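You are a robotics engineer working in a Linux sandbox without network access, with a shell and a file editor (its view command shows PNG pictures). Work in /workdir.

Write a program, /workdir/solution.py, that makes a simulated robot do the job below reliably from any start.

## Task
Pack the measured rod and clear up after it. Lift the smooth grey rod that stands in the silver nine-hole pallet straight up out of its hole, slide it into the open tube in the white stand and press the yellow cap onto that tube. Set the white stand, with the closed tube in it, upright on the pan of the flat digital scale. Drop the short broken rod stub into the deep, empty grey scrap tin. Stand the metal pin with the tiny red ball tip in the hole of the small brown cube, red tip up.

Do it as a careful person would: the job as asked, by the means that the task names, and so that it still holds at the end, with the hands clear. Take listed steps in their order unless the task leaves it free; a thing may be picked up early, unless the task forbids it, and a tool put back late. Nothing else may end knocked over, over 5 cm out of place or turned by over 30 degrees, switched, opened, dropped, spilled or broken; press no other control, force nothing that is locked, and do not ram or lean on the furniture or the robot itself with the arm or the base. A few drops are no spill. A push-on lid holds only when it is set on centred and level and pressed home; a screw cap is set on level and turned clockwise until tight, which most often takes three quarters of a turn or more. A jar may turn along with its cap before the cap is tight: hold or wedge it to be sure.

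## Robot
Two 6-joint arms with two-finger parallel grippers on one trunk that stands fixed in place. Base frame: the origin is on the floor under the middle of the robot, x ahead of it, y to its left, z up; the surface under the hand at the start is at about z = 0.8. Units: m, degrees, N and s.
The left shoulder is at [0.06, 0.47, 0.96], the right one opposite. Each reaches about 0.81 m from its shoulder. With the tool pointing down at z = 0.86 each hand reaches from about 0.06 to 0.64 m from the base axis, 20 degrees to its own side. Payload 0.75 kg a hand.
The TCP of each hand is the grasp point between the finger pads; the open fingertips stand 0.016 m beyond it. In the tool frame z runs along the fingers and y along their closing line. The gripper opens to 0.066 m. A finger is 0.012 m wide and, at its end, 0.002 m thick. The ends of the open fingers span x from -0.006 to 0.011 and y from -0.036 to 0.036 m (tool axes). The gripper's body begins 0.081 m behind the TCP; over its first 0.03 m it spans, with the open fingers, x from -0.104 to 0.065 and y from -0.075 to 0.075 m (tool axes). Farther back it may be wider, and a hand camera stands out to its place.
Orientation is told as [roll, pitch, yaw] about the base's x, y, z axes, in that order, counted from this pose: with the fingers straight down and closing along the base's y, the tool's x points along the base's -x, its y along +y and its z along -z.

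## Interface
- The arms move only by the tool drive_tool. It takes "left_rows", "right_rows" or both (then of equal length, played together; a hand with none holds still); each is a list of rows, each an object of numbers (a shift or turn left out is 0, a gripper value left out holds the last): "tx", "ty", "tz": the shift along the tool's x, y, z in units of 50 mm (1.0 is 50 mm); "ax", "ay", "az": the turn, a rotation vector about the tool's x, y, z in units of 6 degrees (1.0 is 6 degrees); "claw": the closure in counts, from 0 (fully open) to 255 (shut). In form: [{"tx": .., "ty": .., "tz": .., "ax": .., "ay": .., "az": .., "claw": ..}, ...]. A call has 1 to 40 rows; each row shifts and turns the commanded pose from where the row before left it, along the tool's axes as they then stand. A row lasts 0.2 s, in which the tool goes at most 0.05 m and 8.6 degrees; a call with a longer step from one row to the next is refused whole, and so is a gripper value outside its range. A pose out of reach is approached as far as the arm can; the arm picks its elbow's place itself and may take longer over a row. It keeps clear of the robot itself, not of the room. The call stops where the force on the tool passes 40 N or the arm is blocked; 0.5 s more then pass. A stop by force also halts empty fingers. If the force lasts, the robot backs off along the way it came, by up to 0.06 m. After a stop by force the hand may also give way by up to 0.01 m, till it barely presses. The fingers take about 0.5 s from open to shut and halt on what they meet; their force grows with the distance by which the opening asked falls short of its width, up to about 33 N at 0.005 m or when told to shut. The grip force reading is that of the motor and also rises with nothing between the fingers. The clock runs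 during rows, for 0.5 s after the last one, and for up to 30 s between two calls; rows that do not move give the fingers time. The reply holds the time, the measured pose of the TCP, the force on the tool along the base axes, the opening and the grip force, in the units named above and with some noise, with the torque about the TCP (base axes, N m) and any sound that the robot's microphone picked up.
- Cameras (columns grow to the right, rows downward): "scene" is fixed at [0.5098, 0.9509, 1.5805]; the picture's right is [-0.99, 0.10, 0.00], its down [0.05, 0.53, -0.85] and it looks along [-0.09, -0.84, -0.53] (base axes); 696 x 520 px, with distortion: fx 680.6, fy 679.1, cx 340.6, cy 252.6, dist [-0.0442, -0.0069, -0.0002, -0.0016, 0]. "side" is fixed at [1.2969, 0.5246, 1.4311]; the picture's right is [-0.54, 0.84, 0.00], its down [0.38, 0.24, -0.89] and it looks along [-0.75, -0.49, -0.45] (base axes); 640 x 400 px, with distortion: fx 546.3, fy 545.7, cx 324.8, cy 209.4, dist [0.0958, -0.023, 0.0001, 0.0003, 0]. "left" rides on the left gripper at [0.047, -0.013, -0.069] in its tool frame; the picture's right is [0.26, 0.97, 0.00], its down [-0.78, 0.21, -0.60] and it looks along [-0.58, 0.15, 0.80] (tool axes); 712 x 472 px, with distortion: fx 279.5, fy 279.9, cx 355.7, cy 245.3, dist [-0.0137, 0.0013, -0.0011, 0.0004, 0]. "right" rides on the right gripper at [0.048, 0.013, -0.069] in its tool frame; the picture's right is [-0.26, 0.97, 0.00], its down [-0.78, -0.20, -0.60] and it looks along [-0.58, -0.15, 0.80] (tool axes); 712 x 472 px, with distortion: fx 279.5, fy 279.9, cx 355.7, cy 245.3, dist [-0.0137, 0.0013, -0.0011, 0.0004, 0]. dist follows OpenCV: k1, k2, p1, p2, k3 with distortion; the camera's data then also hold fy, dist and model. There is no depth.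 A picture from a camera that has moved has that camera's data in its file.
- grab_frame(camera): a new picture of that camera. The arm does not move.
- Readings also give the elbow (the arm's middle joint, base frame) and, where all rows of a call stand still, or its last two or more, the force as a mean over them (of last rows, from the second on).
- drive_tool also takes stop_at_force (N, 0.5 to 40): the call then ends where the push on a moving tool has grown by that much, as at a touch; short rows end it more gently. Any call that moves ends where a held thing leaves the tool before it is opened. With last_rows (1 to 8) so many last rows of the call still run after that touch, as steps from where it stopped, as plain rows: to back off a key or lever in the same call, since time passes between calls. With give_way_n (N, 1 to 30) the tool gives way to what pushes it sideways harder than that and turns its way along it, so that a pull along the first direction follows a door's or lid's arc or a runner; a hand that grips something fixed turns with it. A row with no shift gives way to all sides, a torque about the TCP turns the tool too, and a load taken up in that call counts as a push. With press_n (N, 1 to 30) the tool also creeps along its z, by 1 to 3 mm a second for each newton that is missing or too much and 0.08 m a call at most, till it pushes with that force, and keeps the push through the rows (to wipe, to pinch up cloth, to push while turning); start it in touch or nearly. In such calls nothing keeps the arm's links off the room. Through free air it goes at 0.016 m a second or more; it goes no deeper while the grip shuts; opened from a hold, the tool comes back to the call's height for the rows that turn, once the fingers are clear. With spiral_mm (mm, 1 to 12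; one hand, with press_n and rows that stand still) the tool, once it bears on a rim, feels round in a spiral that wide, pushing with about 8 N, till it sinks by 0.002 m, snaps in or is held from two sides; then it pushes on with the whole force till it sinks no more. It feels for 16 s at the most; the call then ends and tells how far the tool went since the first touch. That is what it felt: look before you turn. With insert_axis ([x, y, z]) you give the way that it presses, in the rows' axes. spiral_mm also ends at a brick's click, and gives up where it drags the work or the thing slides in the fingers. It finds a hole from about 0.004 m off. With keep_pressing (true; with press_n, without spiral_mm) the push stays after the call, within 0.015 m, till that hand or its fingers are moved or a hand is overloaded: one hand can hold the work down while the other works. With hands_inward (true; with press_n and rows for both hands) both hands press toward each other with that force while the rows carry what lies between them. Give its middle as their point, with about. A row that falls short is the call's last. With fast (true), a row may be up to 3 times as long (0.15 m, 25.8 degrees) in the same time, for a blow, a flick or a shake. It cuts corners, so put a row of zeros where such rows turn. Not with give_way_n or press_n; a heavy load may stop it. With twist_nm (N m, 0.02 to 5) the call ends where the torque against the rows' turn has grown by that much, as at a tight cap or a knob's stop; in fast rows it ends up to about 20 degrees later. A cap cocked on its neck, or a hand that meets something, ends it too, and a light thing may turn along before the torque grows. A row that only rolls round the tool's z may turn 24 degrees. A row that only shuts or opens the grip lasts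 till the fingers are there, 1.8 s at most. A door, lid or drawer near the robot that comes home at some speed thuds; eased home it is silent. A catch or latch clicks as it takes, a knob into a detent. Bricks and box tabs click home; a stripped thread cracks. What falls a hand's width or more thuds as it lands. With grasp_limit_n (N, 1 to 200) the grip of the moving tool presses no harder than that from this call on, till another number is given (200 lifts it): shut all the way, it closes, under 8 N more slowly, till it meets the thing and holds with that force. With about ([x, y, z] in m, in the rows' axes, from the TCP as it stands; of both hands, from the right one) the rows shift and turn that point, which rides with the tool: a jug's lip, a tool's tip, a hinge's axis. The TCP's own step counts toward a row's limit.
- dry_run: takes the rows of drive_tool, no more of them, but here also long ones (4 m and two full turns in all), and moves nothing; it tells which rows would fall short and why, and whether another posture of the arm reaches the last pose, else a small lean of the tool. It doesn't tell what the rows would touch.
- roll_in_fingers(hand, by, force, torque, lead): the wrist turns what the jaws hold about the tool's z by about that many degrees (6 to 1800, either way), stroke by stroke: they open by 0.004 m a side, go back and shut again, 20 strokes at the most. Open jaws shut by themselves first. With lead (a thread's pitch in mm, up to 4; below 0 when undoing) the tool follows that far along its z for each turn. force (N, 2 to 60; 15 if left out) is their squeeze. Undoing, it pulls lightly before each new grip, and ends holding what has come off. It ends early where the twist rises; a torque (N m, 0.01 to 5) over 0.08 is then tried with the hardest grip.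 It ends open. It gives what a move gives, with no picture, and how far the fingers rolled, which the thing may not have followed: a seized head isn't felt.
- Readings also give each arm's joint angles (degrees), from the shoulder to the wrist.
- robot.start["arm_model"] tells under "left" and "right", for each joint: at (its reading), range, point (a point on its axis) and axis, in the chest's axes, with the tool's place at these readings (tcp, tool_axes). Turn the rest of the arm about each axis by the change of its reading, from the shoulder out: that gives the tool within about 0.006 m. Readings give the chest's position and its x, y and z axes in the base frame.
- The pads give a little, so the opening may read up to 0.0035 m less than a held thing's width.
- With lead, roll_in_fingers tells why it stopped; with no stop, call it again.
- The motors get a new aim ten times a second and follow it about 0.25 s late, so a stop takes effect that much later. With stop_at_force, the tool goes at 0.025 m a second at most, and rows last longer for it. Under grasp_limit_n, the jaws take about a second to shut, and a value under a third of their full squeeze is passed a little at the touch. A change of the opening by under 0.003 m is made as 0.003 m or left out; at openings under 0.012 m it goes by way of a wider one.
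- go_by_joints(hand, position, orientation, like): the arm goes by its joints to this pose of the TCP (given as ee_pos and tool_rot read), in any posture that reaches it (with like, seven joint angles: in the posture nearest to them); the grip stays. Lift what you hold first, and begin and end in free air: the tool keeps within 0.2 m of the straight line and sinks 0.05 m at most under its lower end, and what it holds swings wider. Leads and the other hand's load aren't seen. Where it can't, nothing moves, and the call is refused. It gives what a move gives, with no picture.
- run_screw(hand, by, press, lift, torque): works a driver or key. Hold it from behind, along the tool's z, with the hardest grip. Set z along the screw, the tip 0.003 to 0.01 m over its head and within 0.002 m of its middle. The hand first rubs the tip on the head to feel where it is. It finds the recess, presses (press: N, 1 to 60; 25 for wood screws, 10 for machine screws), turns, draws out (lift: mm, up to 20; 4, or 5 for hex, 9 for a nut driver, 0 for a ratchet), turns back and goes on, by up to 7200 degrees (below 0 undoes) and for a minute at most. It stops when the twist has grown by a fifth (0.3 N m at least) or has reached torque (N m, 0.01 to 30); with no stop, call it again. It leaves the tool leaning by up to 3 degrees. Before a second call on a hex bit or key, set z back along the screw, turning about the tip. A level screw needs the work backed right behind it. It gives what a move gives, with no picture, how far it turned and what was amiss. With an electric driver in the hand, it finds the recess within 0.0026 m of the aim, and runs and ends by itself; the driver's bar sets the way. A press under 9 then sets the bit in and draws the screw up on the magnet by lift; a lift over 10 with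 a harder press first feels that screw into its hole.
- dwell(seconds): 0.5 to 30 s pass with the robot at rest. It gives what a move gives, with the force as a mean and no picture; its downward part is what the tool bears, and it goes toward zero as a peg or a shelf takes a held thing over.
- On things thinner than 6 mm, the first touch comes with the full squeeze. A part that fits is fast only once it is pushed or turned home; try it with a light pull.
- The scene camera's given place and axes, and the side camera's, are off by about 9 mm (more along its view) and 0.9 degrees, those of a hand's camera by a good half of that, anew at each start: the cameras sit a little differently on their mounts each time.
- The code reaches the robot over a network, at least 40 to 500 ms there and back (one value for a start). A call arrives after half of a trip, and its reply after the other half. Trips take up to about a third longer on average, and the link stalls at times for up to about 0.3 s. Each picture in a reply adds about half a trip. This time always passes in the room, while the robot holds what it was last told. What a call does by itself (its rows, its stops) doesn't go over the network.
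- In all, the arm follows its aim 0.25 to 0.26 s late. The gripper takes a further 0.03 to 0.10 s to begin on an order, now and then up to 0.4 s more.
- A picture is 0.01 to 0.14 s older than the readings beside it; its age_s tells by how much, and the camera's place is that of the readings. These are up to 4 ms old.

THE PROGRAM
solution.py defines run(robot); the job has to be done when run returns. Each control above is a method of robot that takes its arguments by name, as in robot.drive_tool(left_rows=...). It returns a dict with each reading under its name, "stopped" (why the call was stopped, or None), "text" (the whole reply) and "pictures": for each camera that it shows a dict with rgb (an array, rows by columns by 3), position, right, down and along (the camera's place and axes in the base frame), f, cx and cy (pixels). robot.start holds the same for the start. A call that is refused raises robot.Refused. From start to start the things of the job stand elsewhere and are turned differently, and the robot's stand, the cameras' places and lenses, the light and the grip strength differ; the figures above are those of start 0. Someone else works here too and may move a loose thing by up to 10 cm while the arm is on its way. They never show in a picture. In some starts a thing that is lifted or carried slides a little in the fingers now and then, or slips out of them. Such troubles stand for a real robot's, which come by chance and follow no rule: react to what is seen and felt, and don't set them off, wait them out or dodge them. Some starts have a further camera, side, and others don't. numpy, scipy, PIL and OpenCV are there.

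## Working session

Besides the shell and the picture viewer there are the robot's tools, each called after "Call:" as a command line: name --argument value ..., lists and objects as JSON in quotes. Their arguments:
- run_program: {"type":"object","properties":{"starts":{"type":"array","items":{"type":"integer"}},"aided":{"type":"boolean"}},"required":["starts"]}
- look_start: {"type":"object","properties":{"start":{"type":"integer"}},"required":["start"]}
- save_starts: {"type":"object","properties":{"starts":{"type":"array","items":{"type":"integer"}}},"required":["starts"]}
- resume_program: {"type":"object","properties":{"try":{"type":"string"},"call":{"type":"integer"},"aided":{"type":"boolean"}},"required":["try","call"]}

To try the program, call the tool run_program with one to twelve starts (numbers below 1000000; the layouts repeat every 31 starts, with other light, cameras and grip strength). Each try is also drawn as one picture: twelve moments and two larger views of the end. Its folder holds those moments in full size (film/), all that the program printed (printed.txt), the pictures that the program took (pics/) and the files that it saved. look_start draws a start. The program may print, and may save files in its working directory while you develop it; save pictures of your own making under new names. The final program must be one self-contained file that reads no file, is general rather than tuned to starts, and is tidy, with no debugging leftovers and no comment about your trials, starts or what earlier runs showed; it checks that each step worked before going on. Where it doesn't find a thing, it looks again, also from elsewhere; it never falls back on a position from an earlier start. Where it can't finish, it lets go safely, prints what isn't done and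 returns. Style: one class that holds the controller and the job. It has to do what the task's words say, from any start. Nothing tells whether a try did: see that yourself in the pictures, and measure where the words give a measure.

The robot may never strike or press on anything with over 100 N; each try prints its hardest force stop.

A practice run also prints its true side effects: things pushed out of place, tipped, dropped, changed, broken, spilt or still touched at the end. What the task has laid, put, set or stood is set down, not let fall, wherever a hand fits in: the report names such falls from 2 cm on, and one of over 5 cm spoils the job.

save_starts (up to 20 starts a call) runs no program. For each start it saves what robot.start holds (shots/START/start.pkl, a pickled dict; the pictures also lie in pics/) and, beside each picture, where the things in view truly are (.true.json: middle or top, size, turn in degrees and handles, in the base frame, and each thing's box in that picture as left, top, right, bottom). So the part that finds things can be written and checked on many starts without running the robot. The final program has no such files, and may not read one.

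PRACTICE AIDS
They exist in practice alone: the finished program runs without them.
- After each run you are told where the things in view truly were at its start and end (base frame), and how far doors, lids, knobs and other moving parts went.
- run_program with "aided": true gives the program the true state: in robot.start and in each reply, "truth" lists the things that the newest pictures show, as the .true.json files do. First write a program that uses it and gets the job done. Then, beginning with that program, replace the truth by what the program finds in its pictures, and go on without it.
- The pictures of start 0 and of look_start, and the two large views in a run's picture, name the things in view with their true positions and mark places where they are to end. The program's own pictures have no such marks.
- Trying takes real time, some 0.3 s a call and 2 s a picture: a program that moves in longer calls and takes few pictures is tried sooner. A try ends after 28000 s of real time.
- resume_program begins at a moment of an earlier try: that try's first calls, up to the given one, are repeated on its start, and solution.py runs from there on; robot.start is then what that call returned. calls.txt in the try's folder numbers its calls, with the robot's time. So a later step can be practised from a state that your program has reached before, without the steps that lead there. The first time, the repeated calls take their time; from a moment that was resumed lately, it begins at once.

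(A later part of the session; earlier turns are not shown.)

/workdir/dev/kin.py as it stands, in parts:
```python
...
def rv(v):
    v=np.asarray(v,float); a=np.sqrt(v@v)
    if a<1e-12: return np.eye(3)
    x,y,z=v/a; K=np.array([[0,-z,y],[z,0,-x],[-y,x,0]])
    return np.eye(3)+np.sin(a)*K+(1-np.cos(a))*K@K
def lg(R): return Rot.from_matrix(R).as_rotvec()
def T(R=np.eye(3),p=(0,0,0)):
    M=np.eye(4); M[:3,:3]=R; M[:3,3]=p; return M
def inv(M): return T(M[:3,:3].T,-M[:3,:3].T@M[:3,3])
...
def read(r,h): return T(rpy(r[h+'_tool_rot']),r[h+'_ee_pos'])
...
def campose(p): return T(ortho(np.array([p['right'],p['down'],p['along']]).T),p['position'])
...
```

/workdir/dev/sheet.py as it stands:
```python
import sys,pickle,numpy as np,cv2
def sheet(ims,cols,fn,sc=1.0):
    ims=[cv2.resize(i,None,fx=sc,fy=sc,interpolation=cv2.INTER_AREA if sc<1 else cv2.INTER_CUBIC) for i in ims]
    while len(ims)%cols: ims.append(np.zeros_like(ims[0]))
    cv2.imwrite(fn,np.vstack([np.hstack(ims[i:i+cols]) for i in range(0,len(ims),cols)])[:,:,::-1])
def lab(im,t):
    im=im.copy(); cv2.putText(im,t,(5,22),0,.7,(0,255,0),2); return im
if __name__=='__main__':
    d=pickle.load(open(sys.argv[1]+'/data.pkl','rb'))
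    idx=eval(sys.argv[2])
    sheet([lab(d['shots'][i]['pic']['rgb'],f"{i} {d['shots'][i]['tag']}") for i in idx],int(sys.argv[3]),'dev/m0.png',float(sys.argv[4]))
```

View /workdir/dev/m0.png

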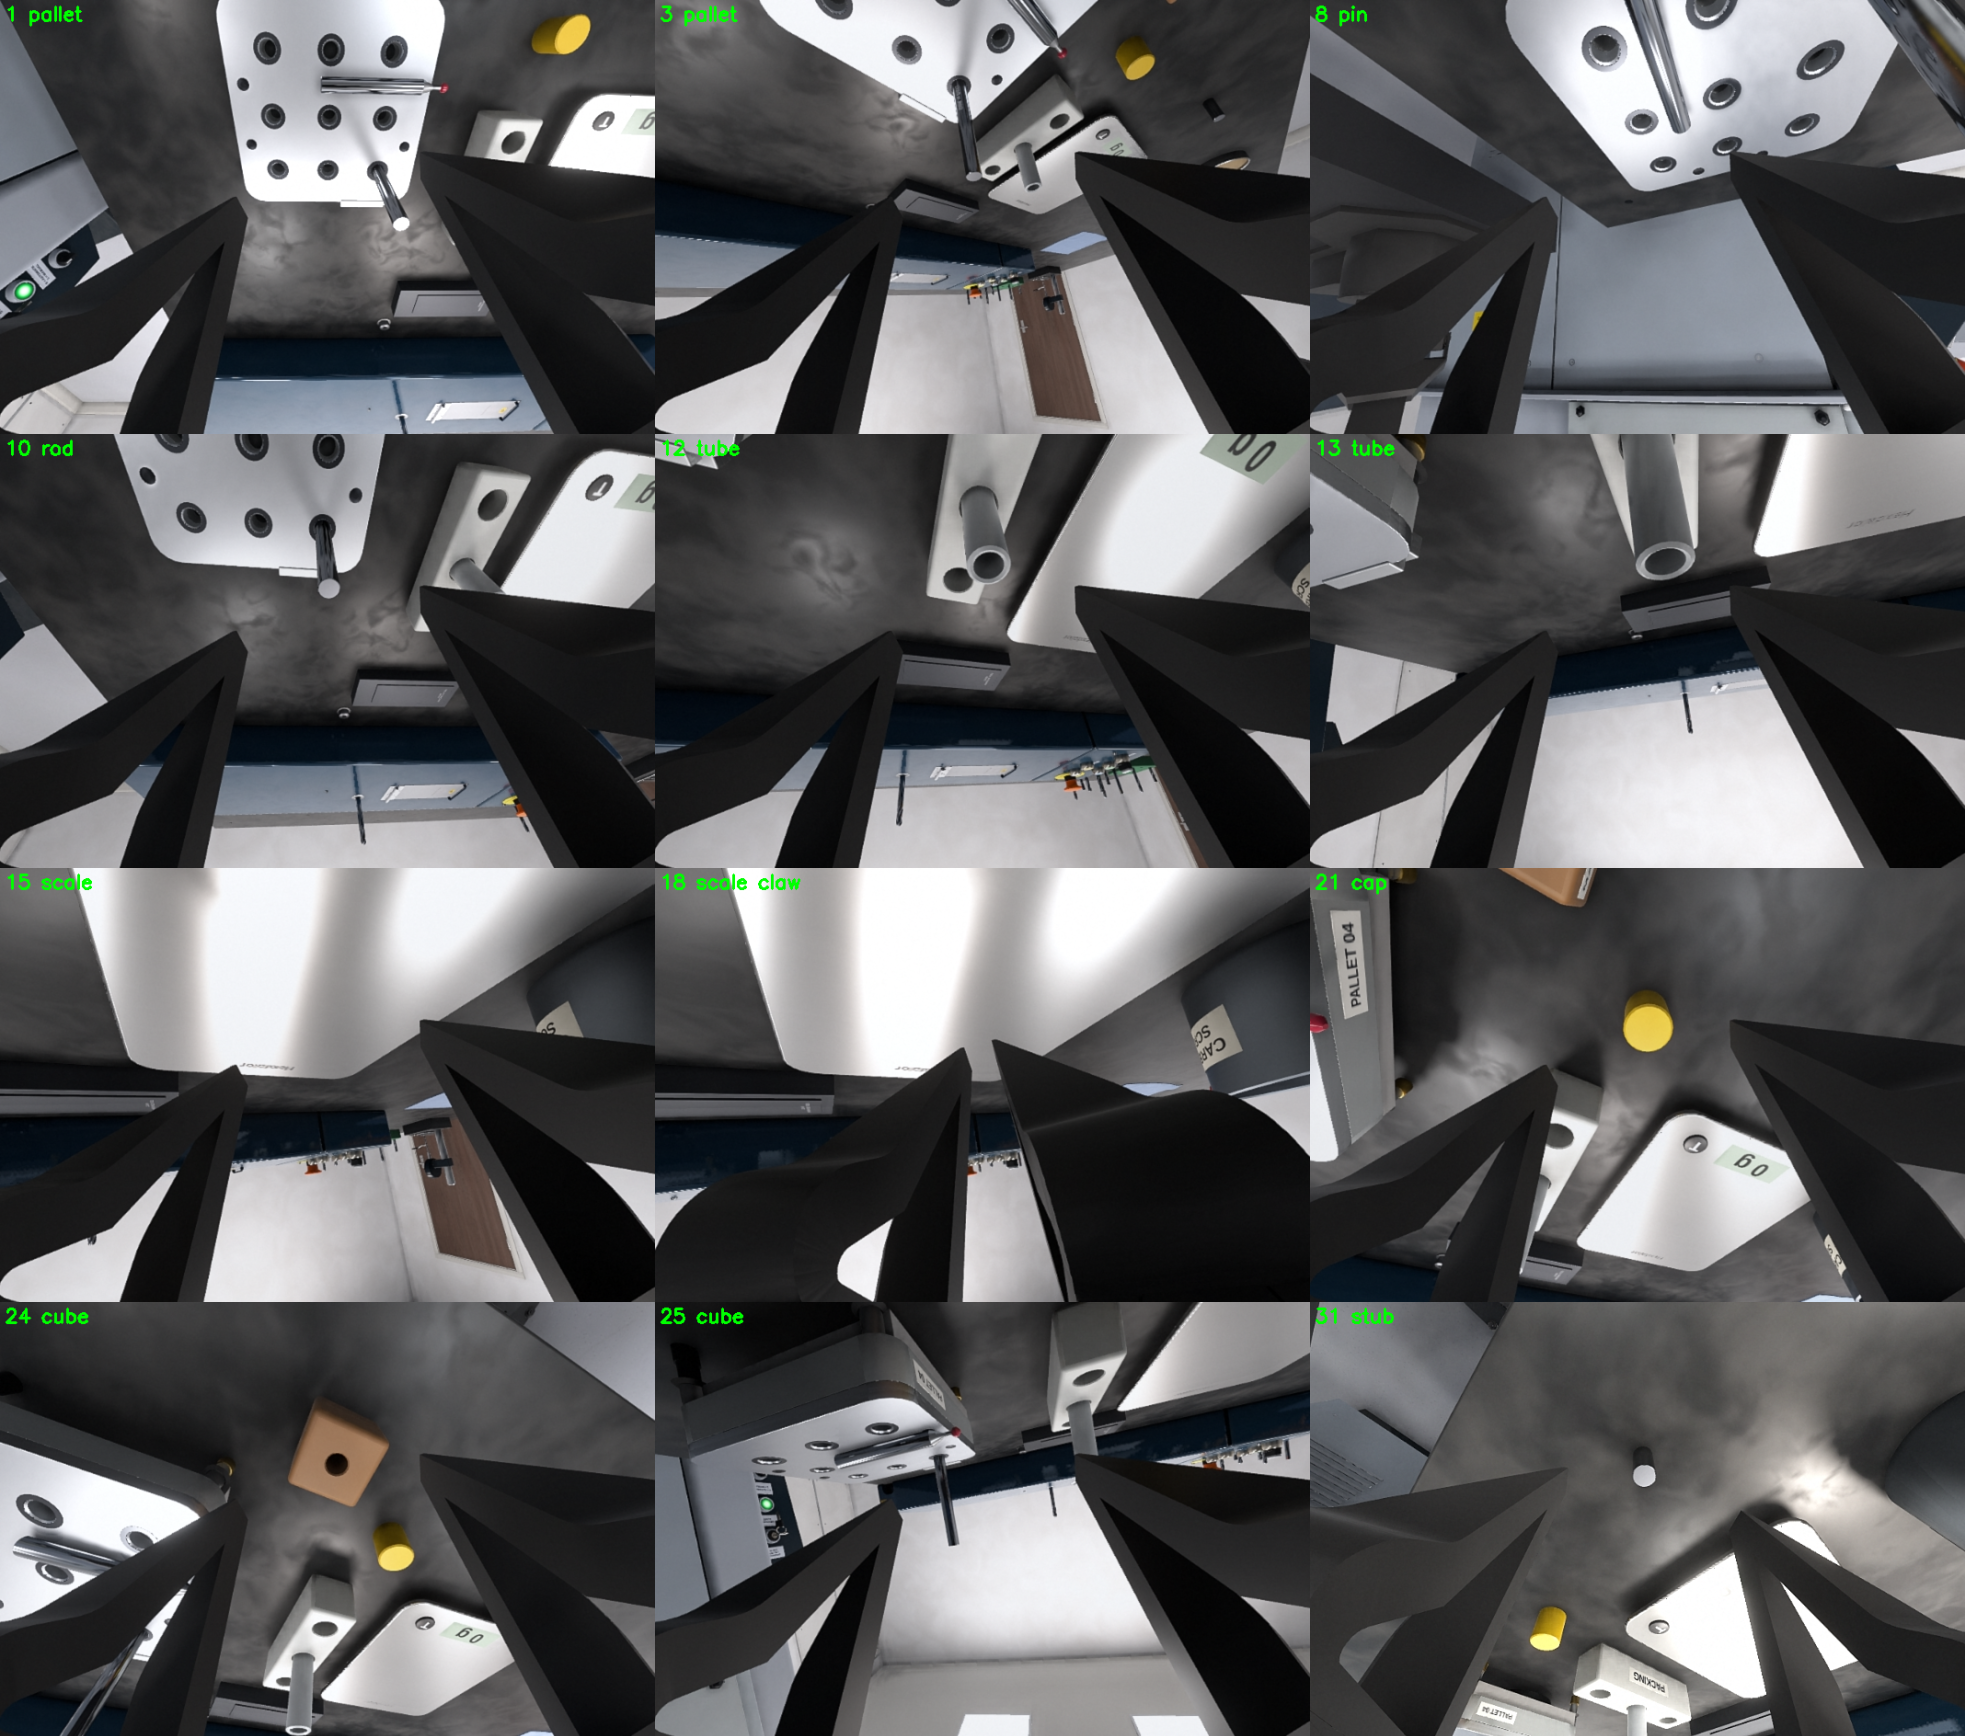

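```bash
cd /workdir; cat > dev/pal.py <<'E'
import sys; sys.path.insert(0,'dev')
from kin import *
from sheet import *
import cv2
from scipy.optimize import least_squares
def K(p): return np.array([[p['f'],0,p['cx']],[0,p['fy'],p['cy']],[0,0,1]])
def proj(p,C,X):
    Xc=(np.asarray(X)-C[:3,3])@C[:3,:3]
    return cv2.projectPoints(Xc.reshape(-1,3),np.zeros(3),np.zeros(3),K(p),p['dist'])[0].reshape(-1,2)
def rect(p,C,c,half,res):
    g=np.arange(-half,half+res/2,res); yy,xx=np.meshgrid(g,g)
    X=np.stack([xx+c[0],yy+c[1],xx*0+c[2]],-1)
    uv=proj(p,C,X).reshape(len(g),len(g),2).astype(np.float32)
    return cv2.remap(p['rgb'],uv,None,cv2.INTER_CUBIC)
if __name__=='__main__':
    d=pickle.load(open('runs/004_start2/data.pkl','rb'))
    s=d['shots'][1]; p=s['pic']; C=campose(p)
    c=np.array([.458,-.368,.864])
    X=np.array([c+[.042*i,.042*j,0] for i in(-1,0,1) for j in (-1,0,1)])
    uv=np.array([[267,48],[331,50],[394,50],[273,116],[329,117],[384,118],[278,169],[328,170],[378,172]])/.92
    r=least_squares(lambda x:(proj(p,C@T(rv(x[3:]),x[:3]),X)-uv).ravel(),np.zeros(6))
    print(r.x[:3]*1e3,np.degrees(r.x[3:]),r.fun.std())
    C=C@T(rv(r.x[3:]),r.x[:3])
    a=rect(p,C,c,.1,.00025)
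    def crop(i,x,y,w=100):
        return cv2.resize(d['shots'][i]['pic']['rgb'][y:y+w,x:x+w],(400,400),interpolation=cv2.INTER_CUBIC)
    b=np.vstack([np.hstack([crop(12,280,40,160),crop(24,305,100,130)]),np.hstack([crop(21,320,115,100),crop(31,320,140,80)])])
    cv2.imwrite('dev/m0.png',np.hstack([a[:800,:800],b])[:,:,::-1])
E
python3 dev/pal.py
```

```text
[2.18441056 5.65797513 5.50712422] [ 3.22457085  0.10073216 -2.26277495] 0.44522549661069016
```

View /workdir/dev/m0.png

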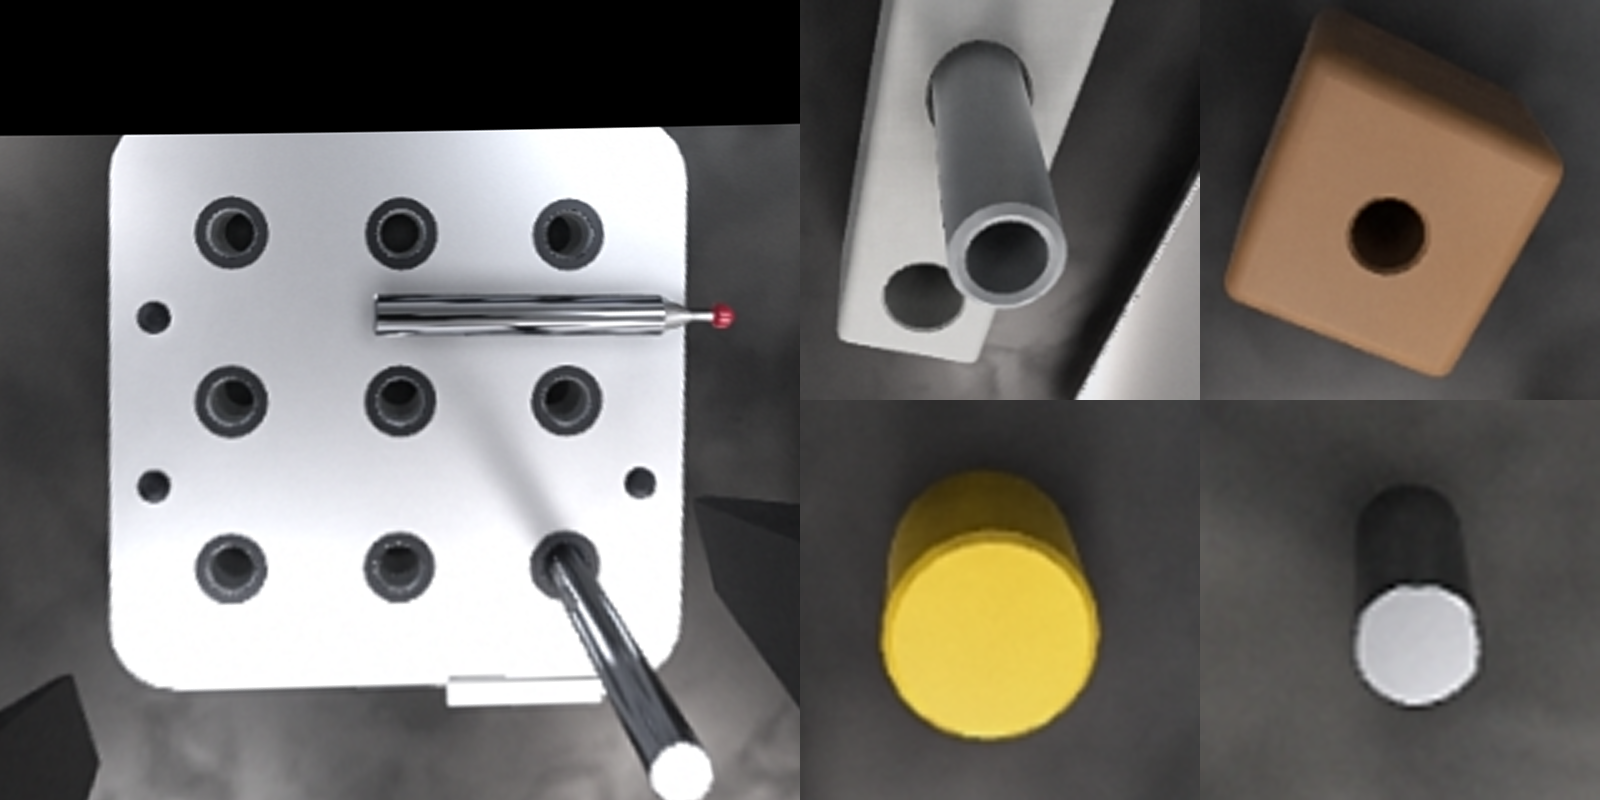

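```bash
cd /workdir; cat > dev/vis.py <<'E'
from kin import *
import cv2
from scipy.spatial import ConvexHull
def circle(r,c=(0,0,0),n=48):
    a=np.arange(n)*2*np.pi/n
    return np.c_[r*np.cos(a),r*np.sin(a),0*a]+c
def rrect(hx,hy,r,z,n=7):
    out=[]
    for k,(sx,sy) in enumerate(((1,1),(-1,1),(-1,-1),(1,-1))):
        a=(k+np.linspace(0,1,n))*np.pi/2
        out.append(np.c_[sx*(hx-r)+r*np.cos(a),sy*(hy-r)+r*np.sin(a),0*a+z])
    return np.vstack(out)
def rbox(hx,hy,h,r):
    out=[]
    for a in np.linspace(0,np.pi/2,5):
        i=r*(1-np.cos(a)); dz=r*(1-np.sin(a))
        out+= [rrect(hx-i,hy-i,r-i+1e-5,h-dz,5),rrect(hx-i,hy-i,r-i+1e-5,dz,5)]
    return np.vstack(out)
def lathe(*prof): return np.vstack([circle(r,(0,0,z)) for r,z in prof])
LUM=np.ones(3)/3; YEL=np.array([.5,.5,-1]); BRN=np.array([1.,0,-1]); RED=np.array([1,-.6,-.4])
class Part:
    def __init__(s,name,pts,col=None,solid=False,zmin=-1,draw=True):
        s.name=name; s.pts=np.asarray(pts)/1e3; s.col=col; s.solid=solid; s.zmin=zmin/1e3; s.draw=draw
        if solid:
            d=np.vstack([circle(1,n=16),[[0,0,1],[0,0,-1]]]); s.planes=np.c_[d,(s.pts@d.T).max(0)]
def shapes():
    S={}
    p=42
    S['pallet']=[Part('body',np.vstack([rrect(70,70,16,64),rrect(70,70,16,20)]),solid=True,draw=False),Part('top',rrect(71.5,71.5,16,64),LUM)]+[Part('ring%d%d'%(i,j),circle(9,(p*i,p*j,64)),-LUM) for i in(-1,0,1) for j in(-1,0,1)]+[Part('sm%d%d'%(i,j),circle(4,(21*i,61*j,64)),-LUM) for i in(-1,1) for j in(-1,1)]
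    S['stand']=[Part('body',rbox(70,20,40,3),LUM,True,8)]+[Part('hole%d'%i,circle(10,(45*i,0,40)),-LUM) for i in(-1,1)]
    S['tube']=[Part('body',lathe((9.5,40),(9.5,94)),None,True,45),Part('bore',circle(6.5,(0,0,94)),-LUM)]
    S['cube']=[Part('body',rbox(20,20,40,3),BRN,True,8),Part('bore',circle(5.5,(0,0,40)),-LUM)]
    S['cap']=[Part('body',lathe((13,0),(13,27),(12,28)),YEL,True)]
    S['scale']=[Part('top',rrect(110,85,18,18),LUM),Part('btn',circle(9,(-86,-55,20)),-LUM)]
    S['rod']=[Part('body',lathe((5,0),(5,100)),None,True,25)]
    S['stub']=[Part('body',lathe((6,0),(6,30)),None,True)]
    S['tin']=[Part('body',lathe((42,0),(42,75)),None,True),Part('rim',circle(41,(0,0,75)),None)]
    S['pin']=[Part('body',lathe((5,0),(5,70)),None,True),Part('ball',lathe(*[(3*np.sin(a)+1e-3,85-3*np.cos(a)) for a in np.linspace(0,np.pi,9)]),RED,True)]
    return S
class Pic:
    def __init__(s,p):
        s.rgb=p['rgb']; s.im=cv2.GaussianBlur(p['rgb'].astype(np.float32),(0,0),.6); s.f=np.array([p['f'],p['fy']]); s.c=np.array([p['cx'],p['cy']]); s.d=p['dist']; s.read=campose(p); s.h,s.w=s.im.shape[:2]
    def proj(s,C,X):
        P=(X-C[:3,3])@C[:3,:3]; z=np.maximum(P[...,2],1e-3); x=P[...,0]/z; y=P[...,1]/z
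        k1,k2,p1,p2=s.d[:4]; r=np.minimum(x*x+y*y,3); g=1+k1*r+k2*r*r; m=r<3
        return np.stack([x*g+m*(2*p1*x*y+p2*(r+2*x*x)),y*g+m*(p1*(r+2*y*y)+2*p2*x*y)],-1)*s.f+s.c
    def at(s,uv,im=None):
        return cv2.remap(s.im if im is None else im,uv.astype(np.float32),None,cv2.INTER_LINEAR,borderMode=cv2.BORDER_REPLICATE)
def ap(M,X): return X@M[:3,:3].T+M[:3,3]
def outline(pic,C,O,part,step=3.):
    "local points and local tangents along the part's outline, anticlockwise about inside in the picture"
    M=inv(C)@O; P=ap(M,part.pts); L=part.pts
    if part.solid:
        k=P[:,2]>.01
        if k.sum()<len(k)*.4: return None
        L=L[k][cv2.convexHull((1e3*P[k,:2]/P[k,2:]).astype(np.float32),returnPoints=False)[:,0]]
    else:
        c=P.mean(0)
        if -M[:3,2]@c<.15*np.linalg.norm(c): return None
        L=L[::-1]
    L=np.vstack([L,L[:1]]); P=ap(M,L); u=P/np.linalg.norm(P,axis=1)[:,None]
    cum=np.r_[0,np.cumsum(np.linalg.norm(np.diff(u,axis=0),axis=1))]*pic.f[0]
    n=max(10,int(cum[-1]/step)); t=(np.arange(n)+.5)*cum[-1]/n
    X=np.stack([np.interp(t,cum,L[:,i]) for i in range(3)],1)
    D=np.diff(L,axis=0)[np.searchsorted(cum,t)-1]
    return X,D/np.linalg.norm(D,axis=1)[:,None]
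def hidden(c,X,O,planes,grow=0.,back=0.):
    Oi=inv(O); a=ap(Oi,c); d=ap(Oi,X)-a; d*=1-back/np.linalg.norm(d,axis=1)[:,None]
    den=d@planes[:,:3].T; t=(planes[:,3]+grow-planes[:,:3]@a)/np.where(np.abs(den)<1e-12,1e-12,den)
    return np.where(den<0,t,0).max(1).clip(0)<np.where(den>=0,t,1).min(1).clip(None,1)
def samples(pic,C,poses,S,mask=None):
    out=[]
    for n,O in poses.items():
        for part in S[n]:
            if not part.draw: continue
            o=outline(pic,C,O,part)
            if o is None: continue
            X,D=o; W=ap(O,X); uv=pic.proj(C,W)
            k=(X[:,2]>=part.zmin)&(ap(inv(C),W)[:,2]>.02)&(uv>4).all(1)&(uv<[pic.w-5,pic.h-5]).all(1)
            if not k.any(): continue
            X,D,W,uv=X[k],D[k],W[k],uv[k]
            k=np.ones(len(X),bool) if mask is None else ~mask[uv[:,1].astype(int),uv[:,0].astype(int)]
            for m,O2 in poses.items():
                if m==n: continue
                for p2 in S[m]:
                    if p2.solid: k&=~hidden(C[:3,3],W,O2,p2.planes,.001,.002)
            if k.sum()>=3: out.append((n,part,X[k],D[k]))
    return out
def measure(pic,C,O,part,X,D,rng):
    W=ap(O,X); uv=pic.proj(C,W); t=pic.proj(C,ap(O,X+1e-5*D))-uv; t/=np.linalg.norm(t,axis=1)[:,None]+1e-12
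    nrm=np.c_[t[:,1],-t[:,0]]
    s=np.arange(-rng-1,rng+1.01,.5)
    g=uv[:,None]+s[None,:,None]*nrm[:,None]
    pr=sum(pic.at(g+k*t[:,None]) for k in(-1,0,1))/3
    gr=pr[:,:-2]-pr[:,2:]; s=s[1:-1]
    e=np.sqrt((gr**2).mean(2)) if part.col is None else gr@part.col
    pk=(e[:,1:-1]>=e[:,:-2])&(e[:,1:-1]>e[:,2:])&(e[:,1:-1]>3)
    sc=pk*np.sqrt(np.abs(e[:,1:-1]))*np.exp(-.5*(s[1:-1]/(.8*rng))**2)
    j=sc.argmax(1)+1; i=np.arange(len(j)); a,b,c=e[i,j-1],e[i,j],e[i,j+1]
    off=s[j]+.25*(a-c)/np.minimum(a-2*b+c,-1e-6)
    w=(sc.max(1)>0)*np.clip(b/15,0,1); off=np.where(w>0,off,0)
    P=ap(inv(C),W); m=nrm*pic.f/P[:,2:]; g=np.c_[m,-(m*P[:,:2]).sum(1)/P[:,2]]@C[:3,:3].T
    return W,uv,nrm,g,off,w
def coarse(pic,C,poses,S,mask):
    sm=samples(pic,C,poses,S,mask); 
    Ws=[];N=[]
    for n,part,X,D in sm:
        if part.col is None: continue
        W,uv,nrm,*_=measure(pic,C,poses[n],part,X,D,2); Ws.append(W); N.append(nrm*(-1 if part.col.sum()<-.5 else 1))
    W=np.vstack(Ws);N=np.vstack(N)
    L=np.sqrt(pic.im.mean(2)); G=-np.dstack([cv2.Sobel(L,cv2.CV_32F,1,0),cv2.Sobel(L,cv2.CV_32F,0,1)])
    for span,st,bl in((6,1,3),):
        Gb=cv2.GaussianBlur(G,(0,0),bl); Gb/=np.linalg.norm(Gb,axis=2,keepdims=True)+2
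        r=np.radians(np.arange(-span,span+.1,st)); best=(-1e9,C)
        for a in r:
            for b in r:
                for c in r[::2]:
                    C2=C@T(rv([a,b,c])); v=(pic.at(pic.proj(C2,W)[None],Gb)[0]*N).sum()
                    if v>best[0]: best=(v,C2)
        C=best[1]
    return C
def fitcam(pic,C,poses,S,mask,rngs=(12,12,8,8,5,5,3,3,2,2)):
    C0=C.copy()
    for rng in rngs:
        J=[];r=[];w=[]
        for n,part,X,D in samples(pic,C,poses,S,mask):
            if n in('tin','stub'): continue
            W,uv,nrm,g,off,ww=measure(pic,C,poses[n],part,X,D,rng)
            J.append(-np.c_[g,np.cross(W-C[:3,3],g)]); r.append(off); w.append(ww)
        J=np.vstack(J);r=np.concatenate(r);w=np.concatenate(w); x=np.zeros(6)
        Pr=np.diag([1/.01**2]*3+[1/.05**2]*3)*rng**2; e=np.r_[C0[:3,3]-C[:3,3],lg(C0[:3,:3]@C[:3,:3].T)]
        for it in range(5):
            k=w/(1+((r-J@x)/(.3*rng))**2); H=J.T@(J*k[:,None])+Pr
            x=np.linalg.solve(H,J.T@(k*r)+Pr@e)
        C=T(rv(x[3:])@C[:3,:3],C[:3,3]+x[:3])
    return C,H,((np.abs(r)<1)*(w>0)).mean()
def draw(pic,C,poses,S,mask=None,z=1):
    im=cv2.resize(pic.rgb,None,fx=z,fy=z,interpolation=cv2.INTER_CUBIC)
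    for n,part,X,D in samples(pic,C,poses,S,mask):
        for u in (pic.proj(C,ap(poses[n],X))+.5)*z-.5: cv2.circle(im,tuple(np.round(u).astype(int)),0 if z==1 else 1,(255,0,0),-1)
    return im
def trueposes(tr):
    t={a['name']:np.array(a.get('centre',a.get('top'))) for a in tr}
    def f(n,dx=0,z=.8): return T(np.eye(3),[t[n][0]+dx,t[n][1],z])
    P=dict(pallet=f('aluminium rod pallet',-.005),stand=f('tube stand'),tube=f('packing tube'),cube=f('master pin stand'),cap=f('tube cap'),scale=f('flat digital scale'),rod=f('carbide rod blank',0,.844),stub=f('broken rod stub'),tin=f('carbide scrap tin'))
    P['pin']=T(rv([-np.pi/2,0,0]),t['ruby tipped master pin']-[0,.044,0])
    return P
def fingermask(shots):
    m=np.percentile([s['pic']['rgb'].max(2) for s in shots],93,axis=0)<95
    m[:120]=0
    m=cv2.morphologyEx(m.astype(np.uint8),cv2.MORPH_OPEN,np.ones((3,3)))
    n,l,st,_=cv2.connectedComponentsWithStats(m); m=np.isin(l,[i for i in range(1,n) if st[i,4]>8000])
    return cv2.dilate(m.astype(np.uint8),np.ones((9,9)))>0
E
cat > dev/fit1.py <<'E'
import sys; sys.path.insert(0,'dev')
from vis import *
from sheet import *
S=shapes()
for run in sys.argv[1:]:
    d=pickle.load(open(run+'/data.pkl','rb')); poses=trueposes(d['start']['truth'])
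    masks={h:fingermask([s for s in d['shots'] if s['h']==h and 'claw' not in s['tag']]) for h in('left','right')}
    ims=[];res=[]
    for i,s in enumerate(d['shots']):
        if 'claw' in s['tag']: continue
        pic=Pic(s['pic']); m=masks[s['h']]
        C=coarse(pic,pic.read,poses,S,m); C,H,q=fitcam(pic,C,poses,S,m)
        Tt=read(s['last'],s['h']); E=inv(Tt)@C@inv(pic.read)@Tt
        print(i,s['h'],s['tag'],np.round(E[:3,3]*1e3,1),np.round(np.degrees(lg(E[:3,:3])),1),'world',np.round((C[:3,3]-pic.read[:3,3])*1e3,1),np.round(np.degrees(lg(C[:3,:3]@pic.read[:3,:3].T)),1),'%.2f'%q)
        ims.append(lab(draw(pic,C,poses,S,m),str(i))); res.append((i,C,H,q))
    pickle.dump((res,masks),open(run+'/cams.pkl','wb'))
sheet([ims[i] for i in (0,7,16,19,26,29)],3,'dev/m0.png',.92)
E
time python3 dev/fit1.py runs/004_start2
```

```text
0 right pallet [-1.1 -4.6  4.3] [-0.3  2.  -2.6] world [ 1.1 -7.6 -2.6] [0.8 1.9 2.6] 0.93
1 right pallet [ 0.1 -3.6  3.9] [-1.6  1.6 -2.2] world [ 3.1 -6.8 -2.4] [1.1 1.9 2.3] 0.87
2 right pallet [ 1.8 -5.   6.9] [-1.   1.5 -1.2] world [ 4.2 -6.4 -4.9] [-0.1  1.5  1.6] 0.87
3 right pallet [-0.7 -1.5  3.4] [-2.3 -1.2 -1.5] world [ 5.1 -2.3 -4. ] [1.7 0.3 2.5] 0.82
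4 right pallet [1.6 1.1 4.3] [-2.1 -2.2 -2.3] world [ 3.6 -4.3 -5.8] [2.  2.2 2.3] 0.89
5 right pallet [-2.1 -1.1  7.4] [ 4.6  1.3 -2. ] world [ 6.9 -1.7 -5. ] [-3.2  4.  -0.5] 0.62
6 right pallet [-4.3 -2.2  4. ] [ 2.7  0.6 -2.2] world [-0.4 -4.4 -4.2] [0.4 2.8 2.3] 0.96
7 right pin [-7.3 -1.1  6.8] [ 3.2 -0.9 -2.8] world [-1.2 -8.8 -4.5] [-0.2  4.2  0.9] 0.96
8 right pin [-8.1 -0.9  6.5] [ 3.2 -1.2 -2.5] world [-0.7 -9.4 -4.2] [-0.6  4.2  0.6] 0.99
9 right pin [-7.6 -0.6  6.3] [ 3.3 -0.7 -2.7] world [-0.5 -9.2 -3.5] [0.  4.3 0.7] 0.97
10 right rod [ 0.5 -4.5  4.7] [-1.5  1.8 -1.8] world [ 4.1 -6.8 -2.6] [0.5 2.1 2.1] 0.84
11 right tube [ 2.8 -5.7  3.3] [-1.   1.6 -1.5] world [ 3.6 -7.3 -2. ] [-0.4  1.6  1.7] 0.85
12 right tube [ 3.  -6.1  4. ] [-0.9  1.5 -1.3] world [ 3.6 -7.4 -2.9] [-0.4  1.5  1.6] 0.89
13 right tube [ -0.4 -13.2   7.9] [ 2.3  1.2 -1.2] world [  5.8 -11.5  -4.6] [-2.5  1.2 -0.5] 0.97
14 right scale [ 4.7 -7.2  1.3] [-0.1  1.8 -1.2] world [ 3.8 -7.7 -1.6] [-1.7  0.9  1. ] 1.00
15 right scale [  5.3 -10.    2.3] [-0.4  1.7 -1.2] world [  5.9 -10.1  -2.8] [-1.5  1.   1.2] 1.00
19 right scale [ 5.  -6.5  1.4] [-0.2  1.7 -1.3] world [ 3.2 -7.6 -1.9] [-1.6  0.9  1.2] 0.95
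20 right cap [ 4.7 -5.9  3.1] [-1.3  1.5 -2.3] world [ 3.6 -9.2 -1.5] [0.  2.  2.3] 0.88
21 right cap [ 4.7 -6.5  2.9] [-1.   1.6 -1.8] world [ 3.6 -9.  -1.3] [-0.3  1.9  1.8] 0.82
22 right cap [-3.3 -8.4  3.3] [ 1.5  2.  -2.1] world [ 2.1 -9.5 -1.9] [-0.8  2.4  2.1] 0.85
23 right cube [ 3.8 -5.7  3.4] [-1.3  1.6 -1.9] world [ 3.6 -8.4 -1.7] [0.1 2.1 1.9] 0.87
24 right cube [ 4.1 -6.2  3.3] [-1.1  1.6 -1.7] world [ 3.5 -8.6 -1.8] [-0.1  2.   1.7] 0.79
25 right cube [ -8.  -17.3  10.8] [ 3.1 -0.9 -1.7] world [ 13.1 -15.8  -1.8] [-3.2 -0.7 -1.5] 0.85
26 right all [ 4.8 -8.   6.2] [-0.   1.5 -0.6] world [ 6.3 -6.2 -5.4] [-1.2  1.   0.4] 0.89
27 right all [ 3.1 -5.7  4.4] [-1.3  1.6 -1.9] world [ 4.  -7.8 -3.2] [-0.3  1.6  2.2] 0.88
28 left all [ 3.5 -8.6 -0. ] [-0.6 -0.1  1.2] world [-8.7 -2.8 -0.8] [ 0.5 -0.6 -1.1] 0.95
29 left all [ 1.  -7.4  0.1] [-0.5  0.4  1.5] world [-5.9 -3.3 -0.2] [ 0.9 -0.6 -1.1] 0.76
30 left stub [ 2.7 -7.2  0.8] [-0.3  0.2  1.2] world [-7.  -1.1 -0.7] [ 0.4 -0.2 -1.2] 0.86
31 left stub [ 3.3 -5.6  1. ] [-0.3  0.2  1.8] world [-5.6  0.6 -0.8] [ 0.3 -0.1 -1.8] 0.83
32 left stub [ 2.9 -7.2 -0.2] [-0.4 -0.1  1.5] world [-5.9 -4.1 -1.1] [ 0.7 -0.4 -1.3] 0.80
33 left tin [ 4.3 -6.2 -0.3] [-0.4 -0.1  1.4] world [-7.1 -1.4  0.1] [ 0.3 -0.3 -1.4] 0.92
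34 left tin [ 4.  -5.7  0.4] [-0.3  0.   1.5] world [-6.4 -1.1 -0.3] [ 0.2 -0.1 -1.5] 0.96
35 left scale [ 1.9 -6.9  2.7] [-0.1 -0.2  2. ] world [-4.1 -3.6 -3.9] [ 0.8 -1.2 -1.4] 0.81
36 left scale [ 1.8 -5.7 -0.4] [0.  0.3 1.5] world [-4.5 -1.6 -0.3] [ 0.8 -0.3 -1.4] 0.80
40 left scale [ 2.3 -7.3  0. ] [-0.3 -0.   1.9] world [-5.6 -2.7 -2. ] [ 1.1 -1.2 -1.1] 0.74
real	0m8.638s
user	0m8.686s
sys	0m0.098s
```

View /workdir/dev/m0.png

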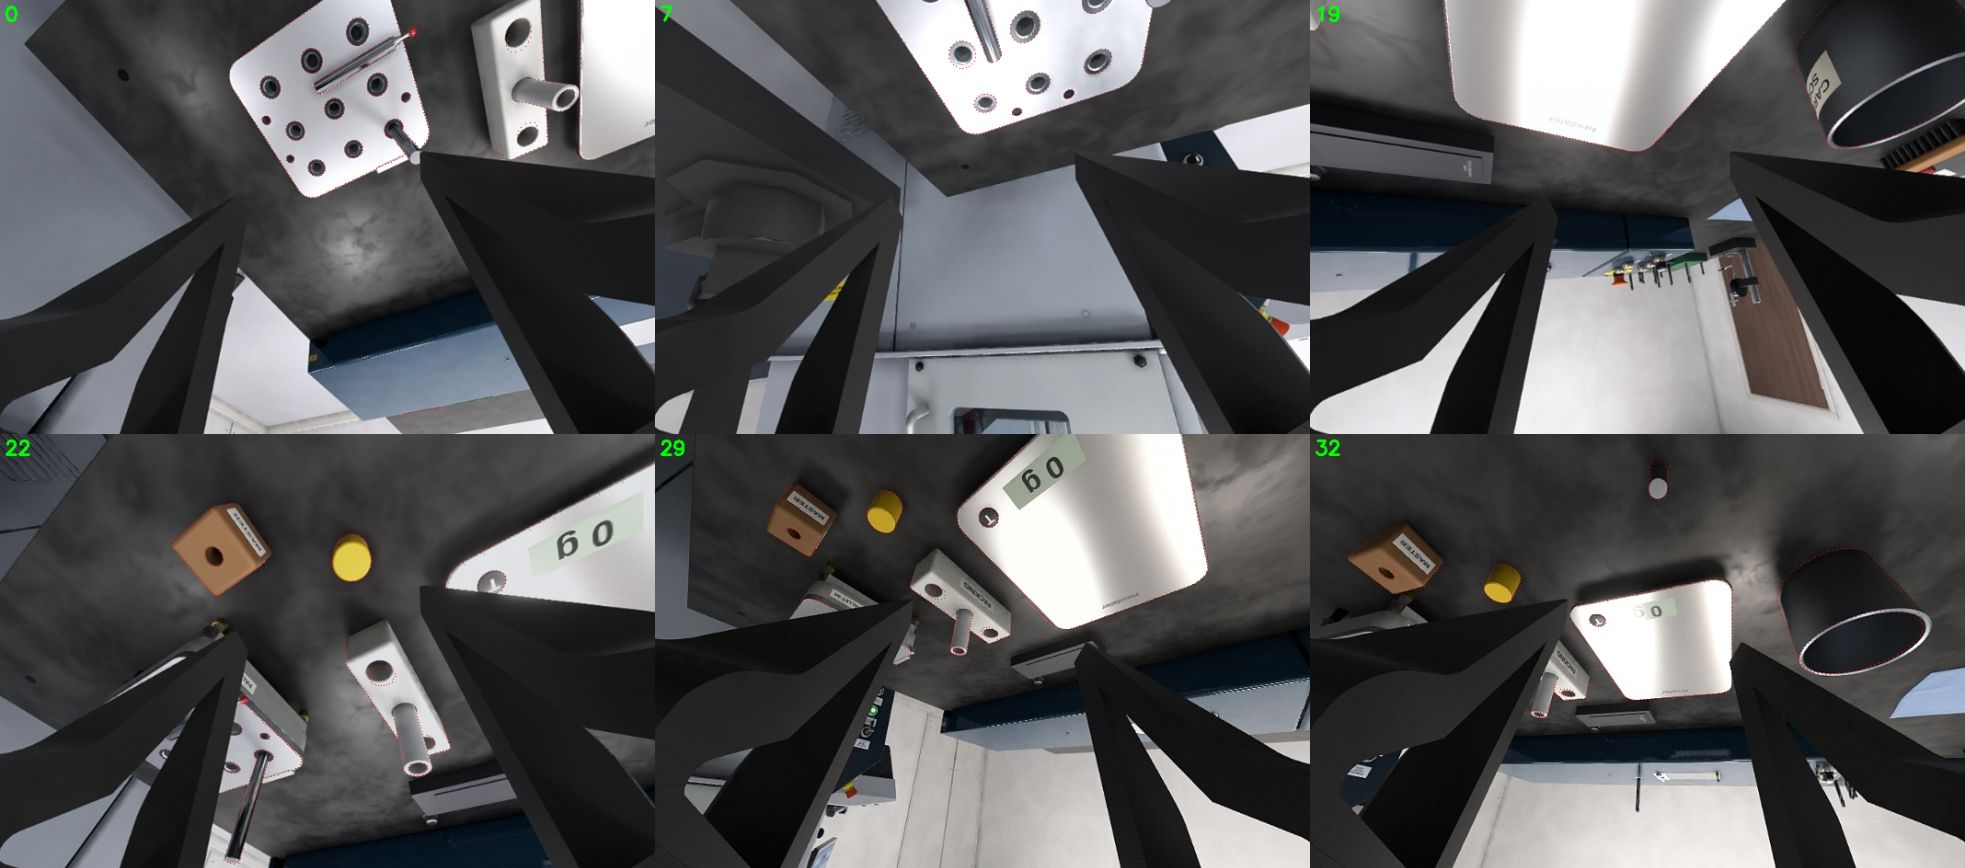

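```bash
cd /workdir; python3 - <<'E'
s=open('dev/vis.py').read()
a=s.index('def shapes():'); b=s.index('class Pic')
s=s[:a]+'''G0=dict(p=42,pw=71.5,pr=16,pz=64,ring=9,rz=64,smx=21,smy=61,smr=4,sl=70,sw=20,sr=3,sh=50,shr=10,tr=9.5,tz=94,tb=6.5,cw=20,cr=3,cb=5.5,cz=40,kr=13,kz=28,kc=1,wl=110,ww=85,wr=18,wz=18,bx=-86,by=-55,br=9,bz=20,rr=5,rl=100,ur=6,ul=30,n0=40,n1=42,nz=75,nr=40,pir=5,pil=70,ball=3,bl=85)
def shapes(g=G0):
    import types; g=types.SimpleNamespace(**g)
    S={}
    p=g.p
    S['pallet']=[Part('body',np.vstack([rrect(70,70,16,64),rrect(70,70,16,20)]),solid=True,draw=False),Part('top',rrect(g.pw,g.pw,g.pr,g.pz),LUM)]+[Part('ring%d%d'%(i,j),circle(g.ring,(p*i,p*j,g.rz)),-LUM) for i in(-1,0,1) for j in(-1,0,1)]+[Part('sm%d%d'%(i,j),circle(g.smr,(g.smx*i,g.smy*j,64)),-LUM) for i in(-1,1) for j in(-1,1)]
    S['stand']=[Part('body',rbox(g.sl,g.sw,40,g.sr),LUM,True,8)]+[Part('hole%d'%i,circle(g.shr,(g.sh*i,0,40)),-LUM) for i in(-1,1)]
    S['tube']=[Part('body',lathe((g.tr,40),(g.tr,g.tz)),None,True,45),Part('bore',circle(g.tb,(0,0,g.tz)),-LUM)]
    S['cube']=[Part('body',rbox(g.cw,g.cw,g.cz,g.cr),BRN,True,8),Part('bore',circle(g.cb,(0,0,g.cz)),-LUM)]
    S['cap']=[Part('body',lathe((g.kr,0),(g.kr,g.kz-g.kc),(g.kr-g.kc,g.kz)),YEL,True)]
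    S['scale']=[Part('top',rrect(g.wl,g.ww,g.wr,g.wz),LUM),Part('btn',circle(g.br,(g.bx,g.by,g.bz)),-LUM)]
    S['rod']=[Part('body',lathe((g.rr,0),(g.rr,g.rl)),None,True,25)]
    S['stub']=[Part('body',lathe((g.ur,0),(g.ur,g.ul)),None,True)]
    S['tin']=[Part('body',lathe((g.n0,0),(g.n1,g.nz)),None,True),Part('rim',circle(g.nr,(0,0,g.nz)),-LUM)]
    S['pin']=[Part('body',lathe((g.pir,0),(g.pir,g.pil)),None,True),Part('ball',lathe(*[(g.ball*np.sin(a)+1e-3,g.bl-g.ball*np.cos(a)) for a in np.linspace(0,np.pi,9)]),RED,True)]
    return S
'''+s[b:]
open('dev/vis.py','w').write(s)
E
python3 dev/fit1.py runs/004_start* > dev/fit1.txt
cat > dev/ba.py <<'E'
import sys; sys.path.insert(0,'dev')
from vis import *
import glob
g=dict(G0); keys=list(g); NG=len(keys)
R=[]
for run in sorted(glob.glob('runs/004_start*')):
    d=pickle.load(open(run+'/data.pkl','rb')); res,masks=pickle.load(open(run+'/cams.pkl','rb'))
    R.append(dict(run=run,poses=trueposes(d['start']['truth']),true=trueposes(d['start']['truth']),masks=masks,v=[dict(i=i,C=C,pic=Pic(d['shots'][i]['pic']),m=masks[d['shots'][i]['h']]) for i,C,H,q in res if q>.6]))
    print(run,len(R[-1]['v']))
names=list(R[0]['poses']); NO=len(names)*3+1
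def support(pic,C,O,part,W,nrm):
    P=ap(inv(C)@O,part.pts); P=P[P[:,2]>.01]; u=P[:,:2]/P[:,2:]*pic.f
    return u
bias=np.zeros(len(R))
for it,rng in enumerate((4,3,3,2,2,2)):
    S=shapes(g); Sd=[shapes({**g,k:g[k]+.2}) for k in keys]
    dep={(n,j):[k for k in range(NG) if not np.allclose(Sd[k][n][j].pts,p.pts,atol=1e-9)] for n in S for j,p in enumerate(S[n])}
    N=NG+NO*len(R); HH=np.zeros((N,N)); bb=np.zeros(N); stats={}
    for ri,r in enumerate(R):
        o=NG+NO*ri
        for v in r['v']:
            C=v['C'];pic=v['pic']; Js=[];rs=[];ws=[]
            for n,part,X,D in samples(pic,C,r['poses'],S,v['m']):
                O=r['poses'][n]; W,uv,nrm,gg,off,w=measure(pic,C,O,part,X,D,rng)
                J=np.zeros((len(W),N+6)); J[:,N:]=-np.c_[gg,np.cross(W-C[:3,3],gg)]
                k=o+3*names.index(n); J[:,k:k+2]=gg[:,:2]; J[:,k+2]=np.cross(W-O[:3,3],gg)[:,2]
                e=uv+off[:,None]*nrm; l=pic.at(np.stack([e-nrm,e+nrm],1)).mean(2); sg=(l[:,0]-l[:,1])/(l.sum(1)+1e-6)
                J[:,o+NO-1]=sg; off=off-sg*bias[ri]
                j=S[n].index(part)
                M=inv(C)@O; a=ap(M,X); b=ap(M,X+1e-5*D); t=b[:,:2]/b[:,2:]-a[:,:2]/a[:,2:]; t/=np.linalg.norm(t,axis=1)[:,None]; n2=np.c_[t[:,1],-t[:,0]]
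                for kk in dep[n,j]:
                    dp=(Sd[kk][n][j].pts-part.pts)/.2
                    along=((part.pts[None]-X[:,None])*D[:,None]).sum(2); perp=np.linalg.norm(part.pts[None]-X[:,None]-along[...,None]*D[:,None],axis=2)
                    i1=np.where(along>=0,perp,9).argmin(1); i0=np.where(along<0,perp,9).argmin(1); ii=np.arange(len(X))
                    f=np.abs(along[ii,i0])/(np.abs(along[ii,i0])+np.abs(along[ii,i1])+1e-9)
                    J[:,kk]=((dp[i0]*(1-f[:,None])+dp[i1]*f[:,None])@O[:3,:3].T*gg).sum(1)
                Js.append(J);rs.append(off);ws.append(w/(1+(off/(.2*rng))**2))
                stats.setdefault((n,part.name[:2]),[]).extend(off[w>.3])
            J=np.vstack(Js);rr=np.concatenate(rs);w=np.concatenate(ws)
            H=J.T@(J*w[:,None]); b=J.T@(w*rr); H[N:,N:]+=np.diag([1e5]*3+[1e3]*3)
            v['Hi']=np.linalg.inv(H[N:,N:]); v['B']=H[N:,:N]; v['b']=b[N:]; v['H']=H[N:,N:]; v['q']=(np.abs(rr)<.7)[w>0].mean()
            HH+=H[:N,:N]-v['B'].T@v['Hi']@v['B']; bb+=b[:N]-v['B'].T@v['Hi']@v['b']
        for k,n in enumerate(names):
            k=o+3*k; p=np.array([1/.0003**2]*2+[1/.005**2]); e=np.r_[(r['true'][n]-r['poses'][n])[:2,3],lg(r['true'][n][:3,:3]@r['poses'][n][:3,:3].T)[2]]
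            HH[k:k+3,k:k+3]+=np.diag(p); bb[k:k+3]+=p*e
    HH[:NG,:NG]+=np.eye(NG)*3
    x=np.linalg.solve(HH,bb)
    for k in range(NG): g[keys[k]]+=x[k]
    for ri,r in enumerate(R):
        o=NG+NO*ri; bias[ri]+=x[o+NO-1]
        for k,n in enumerate(names):
            d=x[o+3*k:o+3*k+3]; O=r['poses'][n]; r['poses'][n]=T(rv([0,0,d[2]])@O[:3,:3],O[:3,3]+[d[0],d[1],0])
        for v in r['v']:
            d=v['Hi']@(v['b']-v['B']@x); C=v['C']; v['C']=T(rv(d[3:])@C[:3,:3],C[:3,3]+d[:3])
print({k:round(float(v),2) for k,v in g.items()},bias)
print({k:(round(float(np.median(v)),2),round(float(np.median(np.abs(v))),2)) for k,v in stats.items()})
for r in R:
    print({n:np.round((r['poses'][n]-r['true'][n])[:2,3]*1e3,1).tolist() for n in names})
    pickle.dump(([(v['i'],v['C'],v['H'],v['q']) for v in r['v']],r['masks']),open(r['run']+'/cams2.pkl','wb'))
E
time python3 dev/ba.py
```

```text
runs/004_start15 35
runs/004_start2 35
runs/004_start22 35
runs/004_start5 35
{'p': 42.01, 'pw': 71.97, 'pr': 16.12, 'pz': 63.89, 'ring': 9.11, 'rz': 64.13, 'smx': 21.05, 'smy': 61.12, 'smr': 4.18, 'sl': 69.95, 'sw': 19.85, 'sr': 2.74, 'sh': 49.99, 'shr': 10.45, 'tr': 9.47, 'tz': 94.31, 'tb': 6.58, 'cw': 19.84, 'cr': 2.77, 'cb': 5.9, 'cz': 40.07, 'kr': 12.3, 'kz': 28.13, 'kc': 0.79, 'wl': 109.28, 'ww': 84.24, 'wr': 19.2, 'wz': 17.26, 'bx': -86.41, 'by': -54.97, 'br': 9.48, 'bz': 19.13, 'rr': 5.0, 'rl': 99.42, 'ur': 5.82, 'ul': 30.04, 'n0': 39.81, 'n1': 42.15, 'nz': 75.43, 'nr': 40.1, 'pir': 5.03, 'pil': 69.84, 'ball': 2.79, 'bl': 85.46} [1.00041751 0.47338469 0.35052342 1.50975305]
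{('pallet', 'to'): (-0.0, 0.12), ('pallet', 'ri'): (0.01, 0.1), ('pallet', 'sm'): (0.03, 0.17), ('stand', 'bo'): (-0.01, 0.1), ('stand', 'ho'): (0.0, 0.2), ('tube', 'bo'): (-0.0, 0.19), ('scale', 'to'): (0.0, 0.14), ('scale', 'bt'): (0.12, 0.38), ('rod', 'bo'): (0.01, 0.23), ('pin', 'bo'): (0.02, 0.2), ('pin', 'ba'): (-0.01, 0.33), ('cube', 'bo'): (0.01, 0.14), ('cap', 'bo'): (-0.02, 0.16), ('stub', 'bo'): (0.03, 0.22), ('tin', 'bo'): (0.08, 0.54), ('tin', 'ri'): (-0.05, 0.36)}
{'pallet': [0.1, -0.1], 'stand': [-0.1, -0.1], 'tube': [-0.1, -0.1], 'cube': [0.1, 0.1], 'cap': [-0.0, 0.0], 'scale': [0.2, -0.0], 'rod': [0.1, -0.1], 'stub': [-0.2, 0.0], 'tin': [0.0, -0.2], 'pin': [-0.1, 0.5]}
{'pallet': [0.1, 0.0], 'stand': [-0.1, 0.0], 'tube': [-0.2, -0.0], 'cube': [0.1, 0.1], 'cap': [-0.0, 0.0], 'scale': [0.2, 0.0], 'rod': [0.1, 0.0], 'stub': [-0.2, 0.1], 'tin': [0.0, -0.0], 'pin': [-0.1, -0.3]}
{'pallet': [0.1, 0.1], 'stand': [-0.2, 0.0], 'tube': [-0.2, 0.0], 'cube': [0.1, 0.1], 'cap': [-0.0, 0.0], 'scale': [0.1, 0.1], 'rod': [0.1, 0.2], 'stub': [-0.1, -0.1], 'tin': [0.2, -0.3], 'pin': [-0.1, -0.2]}
{'pallet': [0.1, -0.1], 'stand': [-0.1, -0.0], 'tube': [-0.1, -0.1], 'cube': [0.1, 0.0], 'cap': [0.0, -0.0], 'scale': [0.2, 0.0], 'rod': [0.0, -0.0], 'stub': [-0.1, -0.1], 'tin': [-0.1, -0.1], 'pin': [-0.1, 0.4]}
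real	0m21.098s
user	0m39.668s
sys	0m0.742s
```

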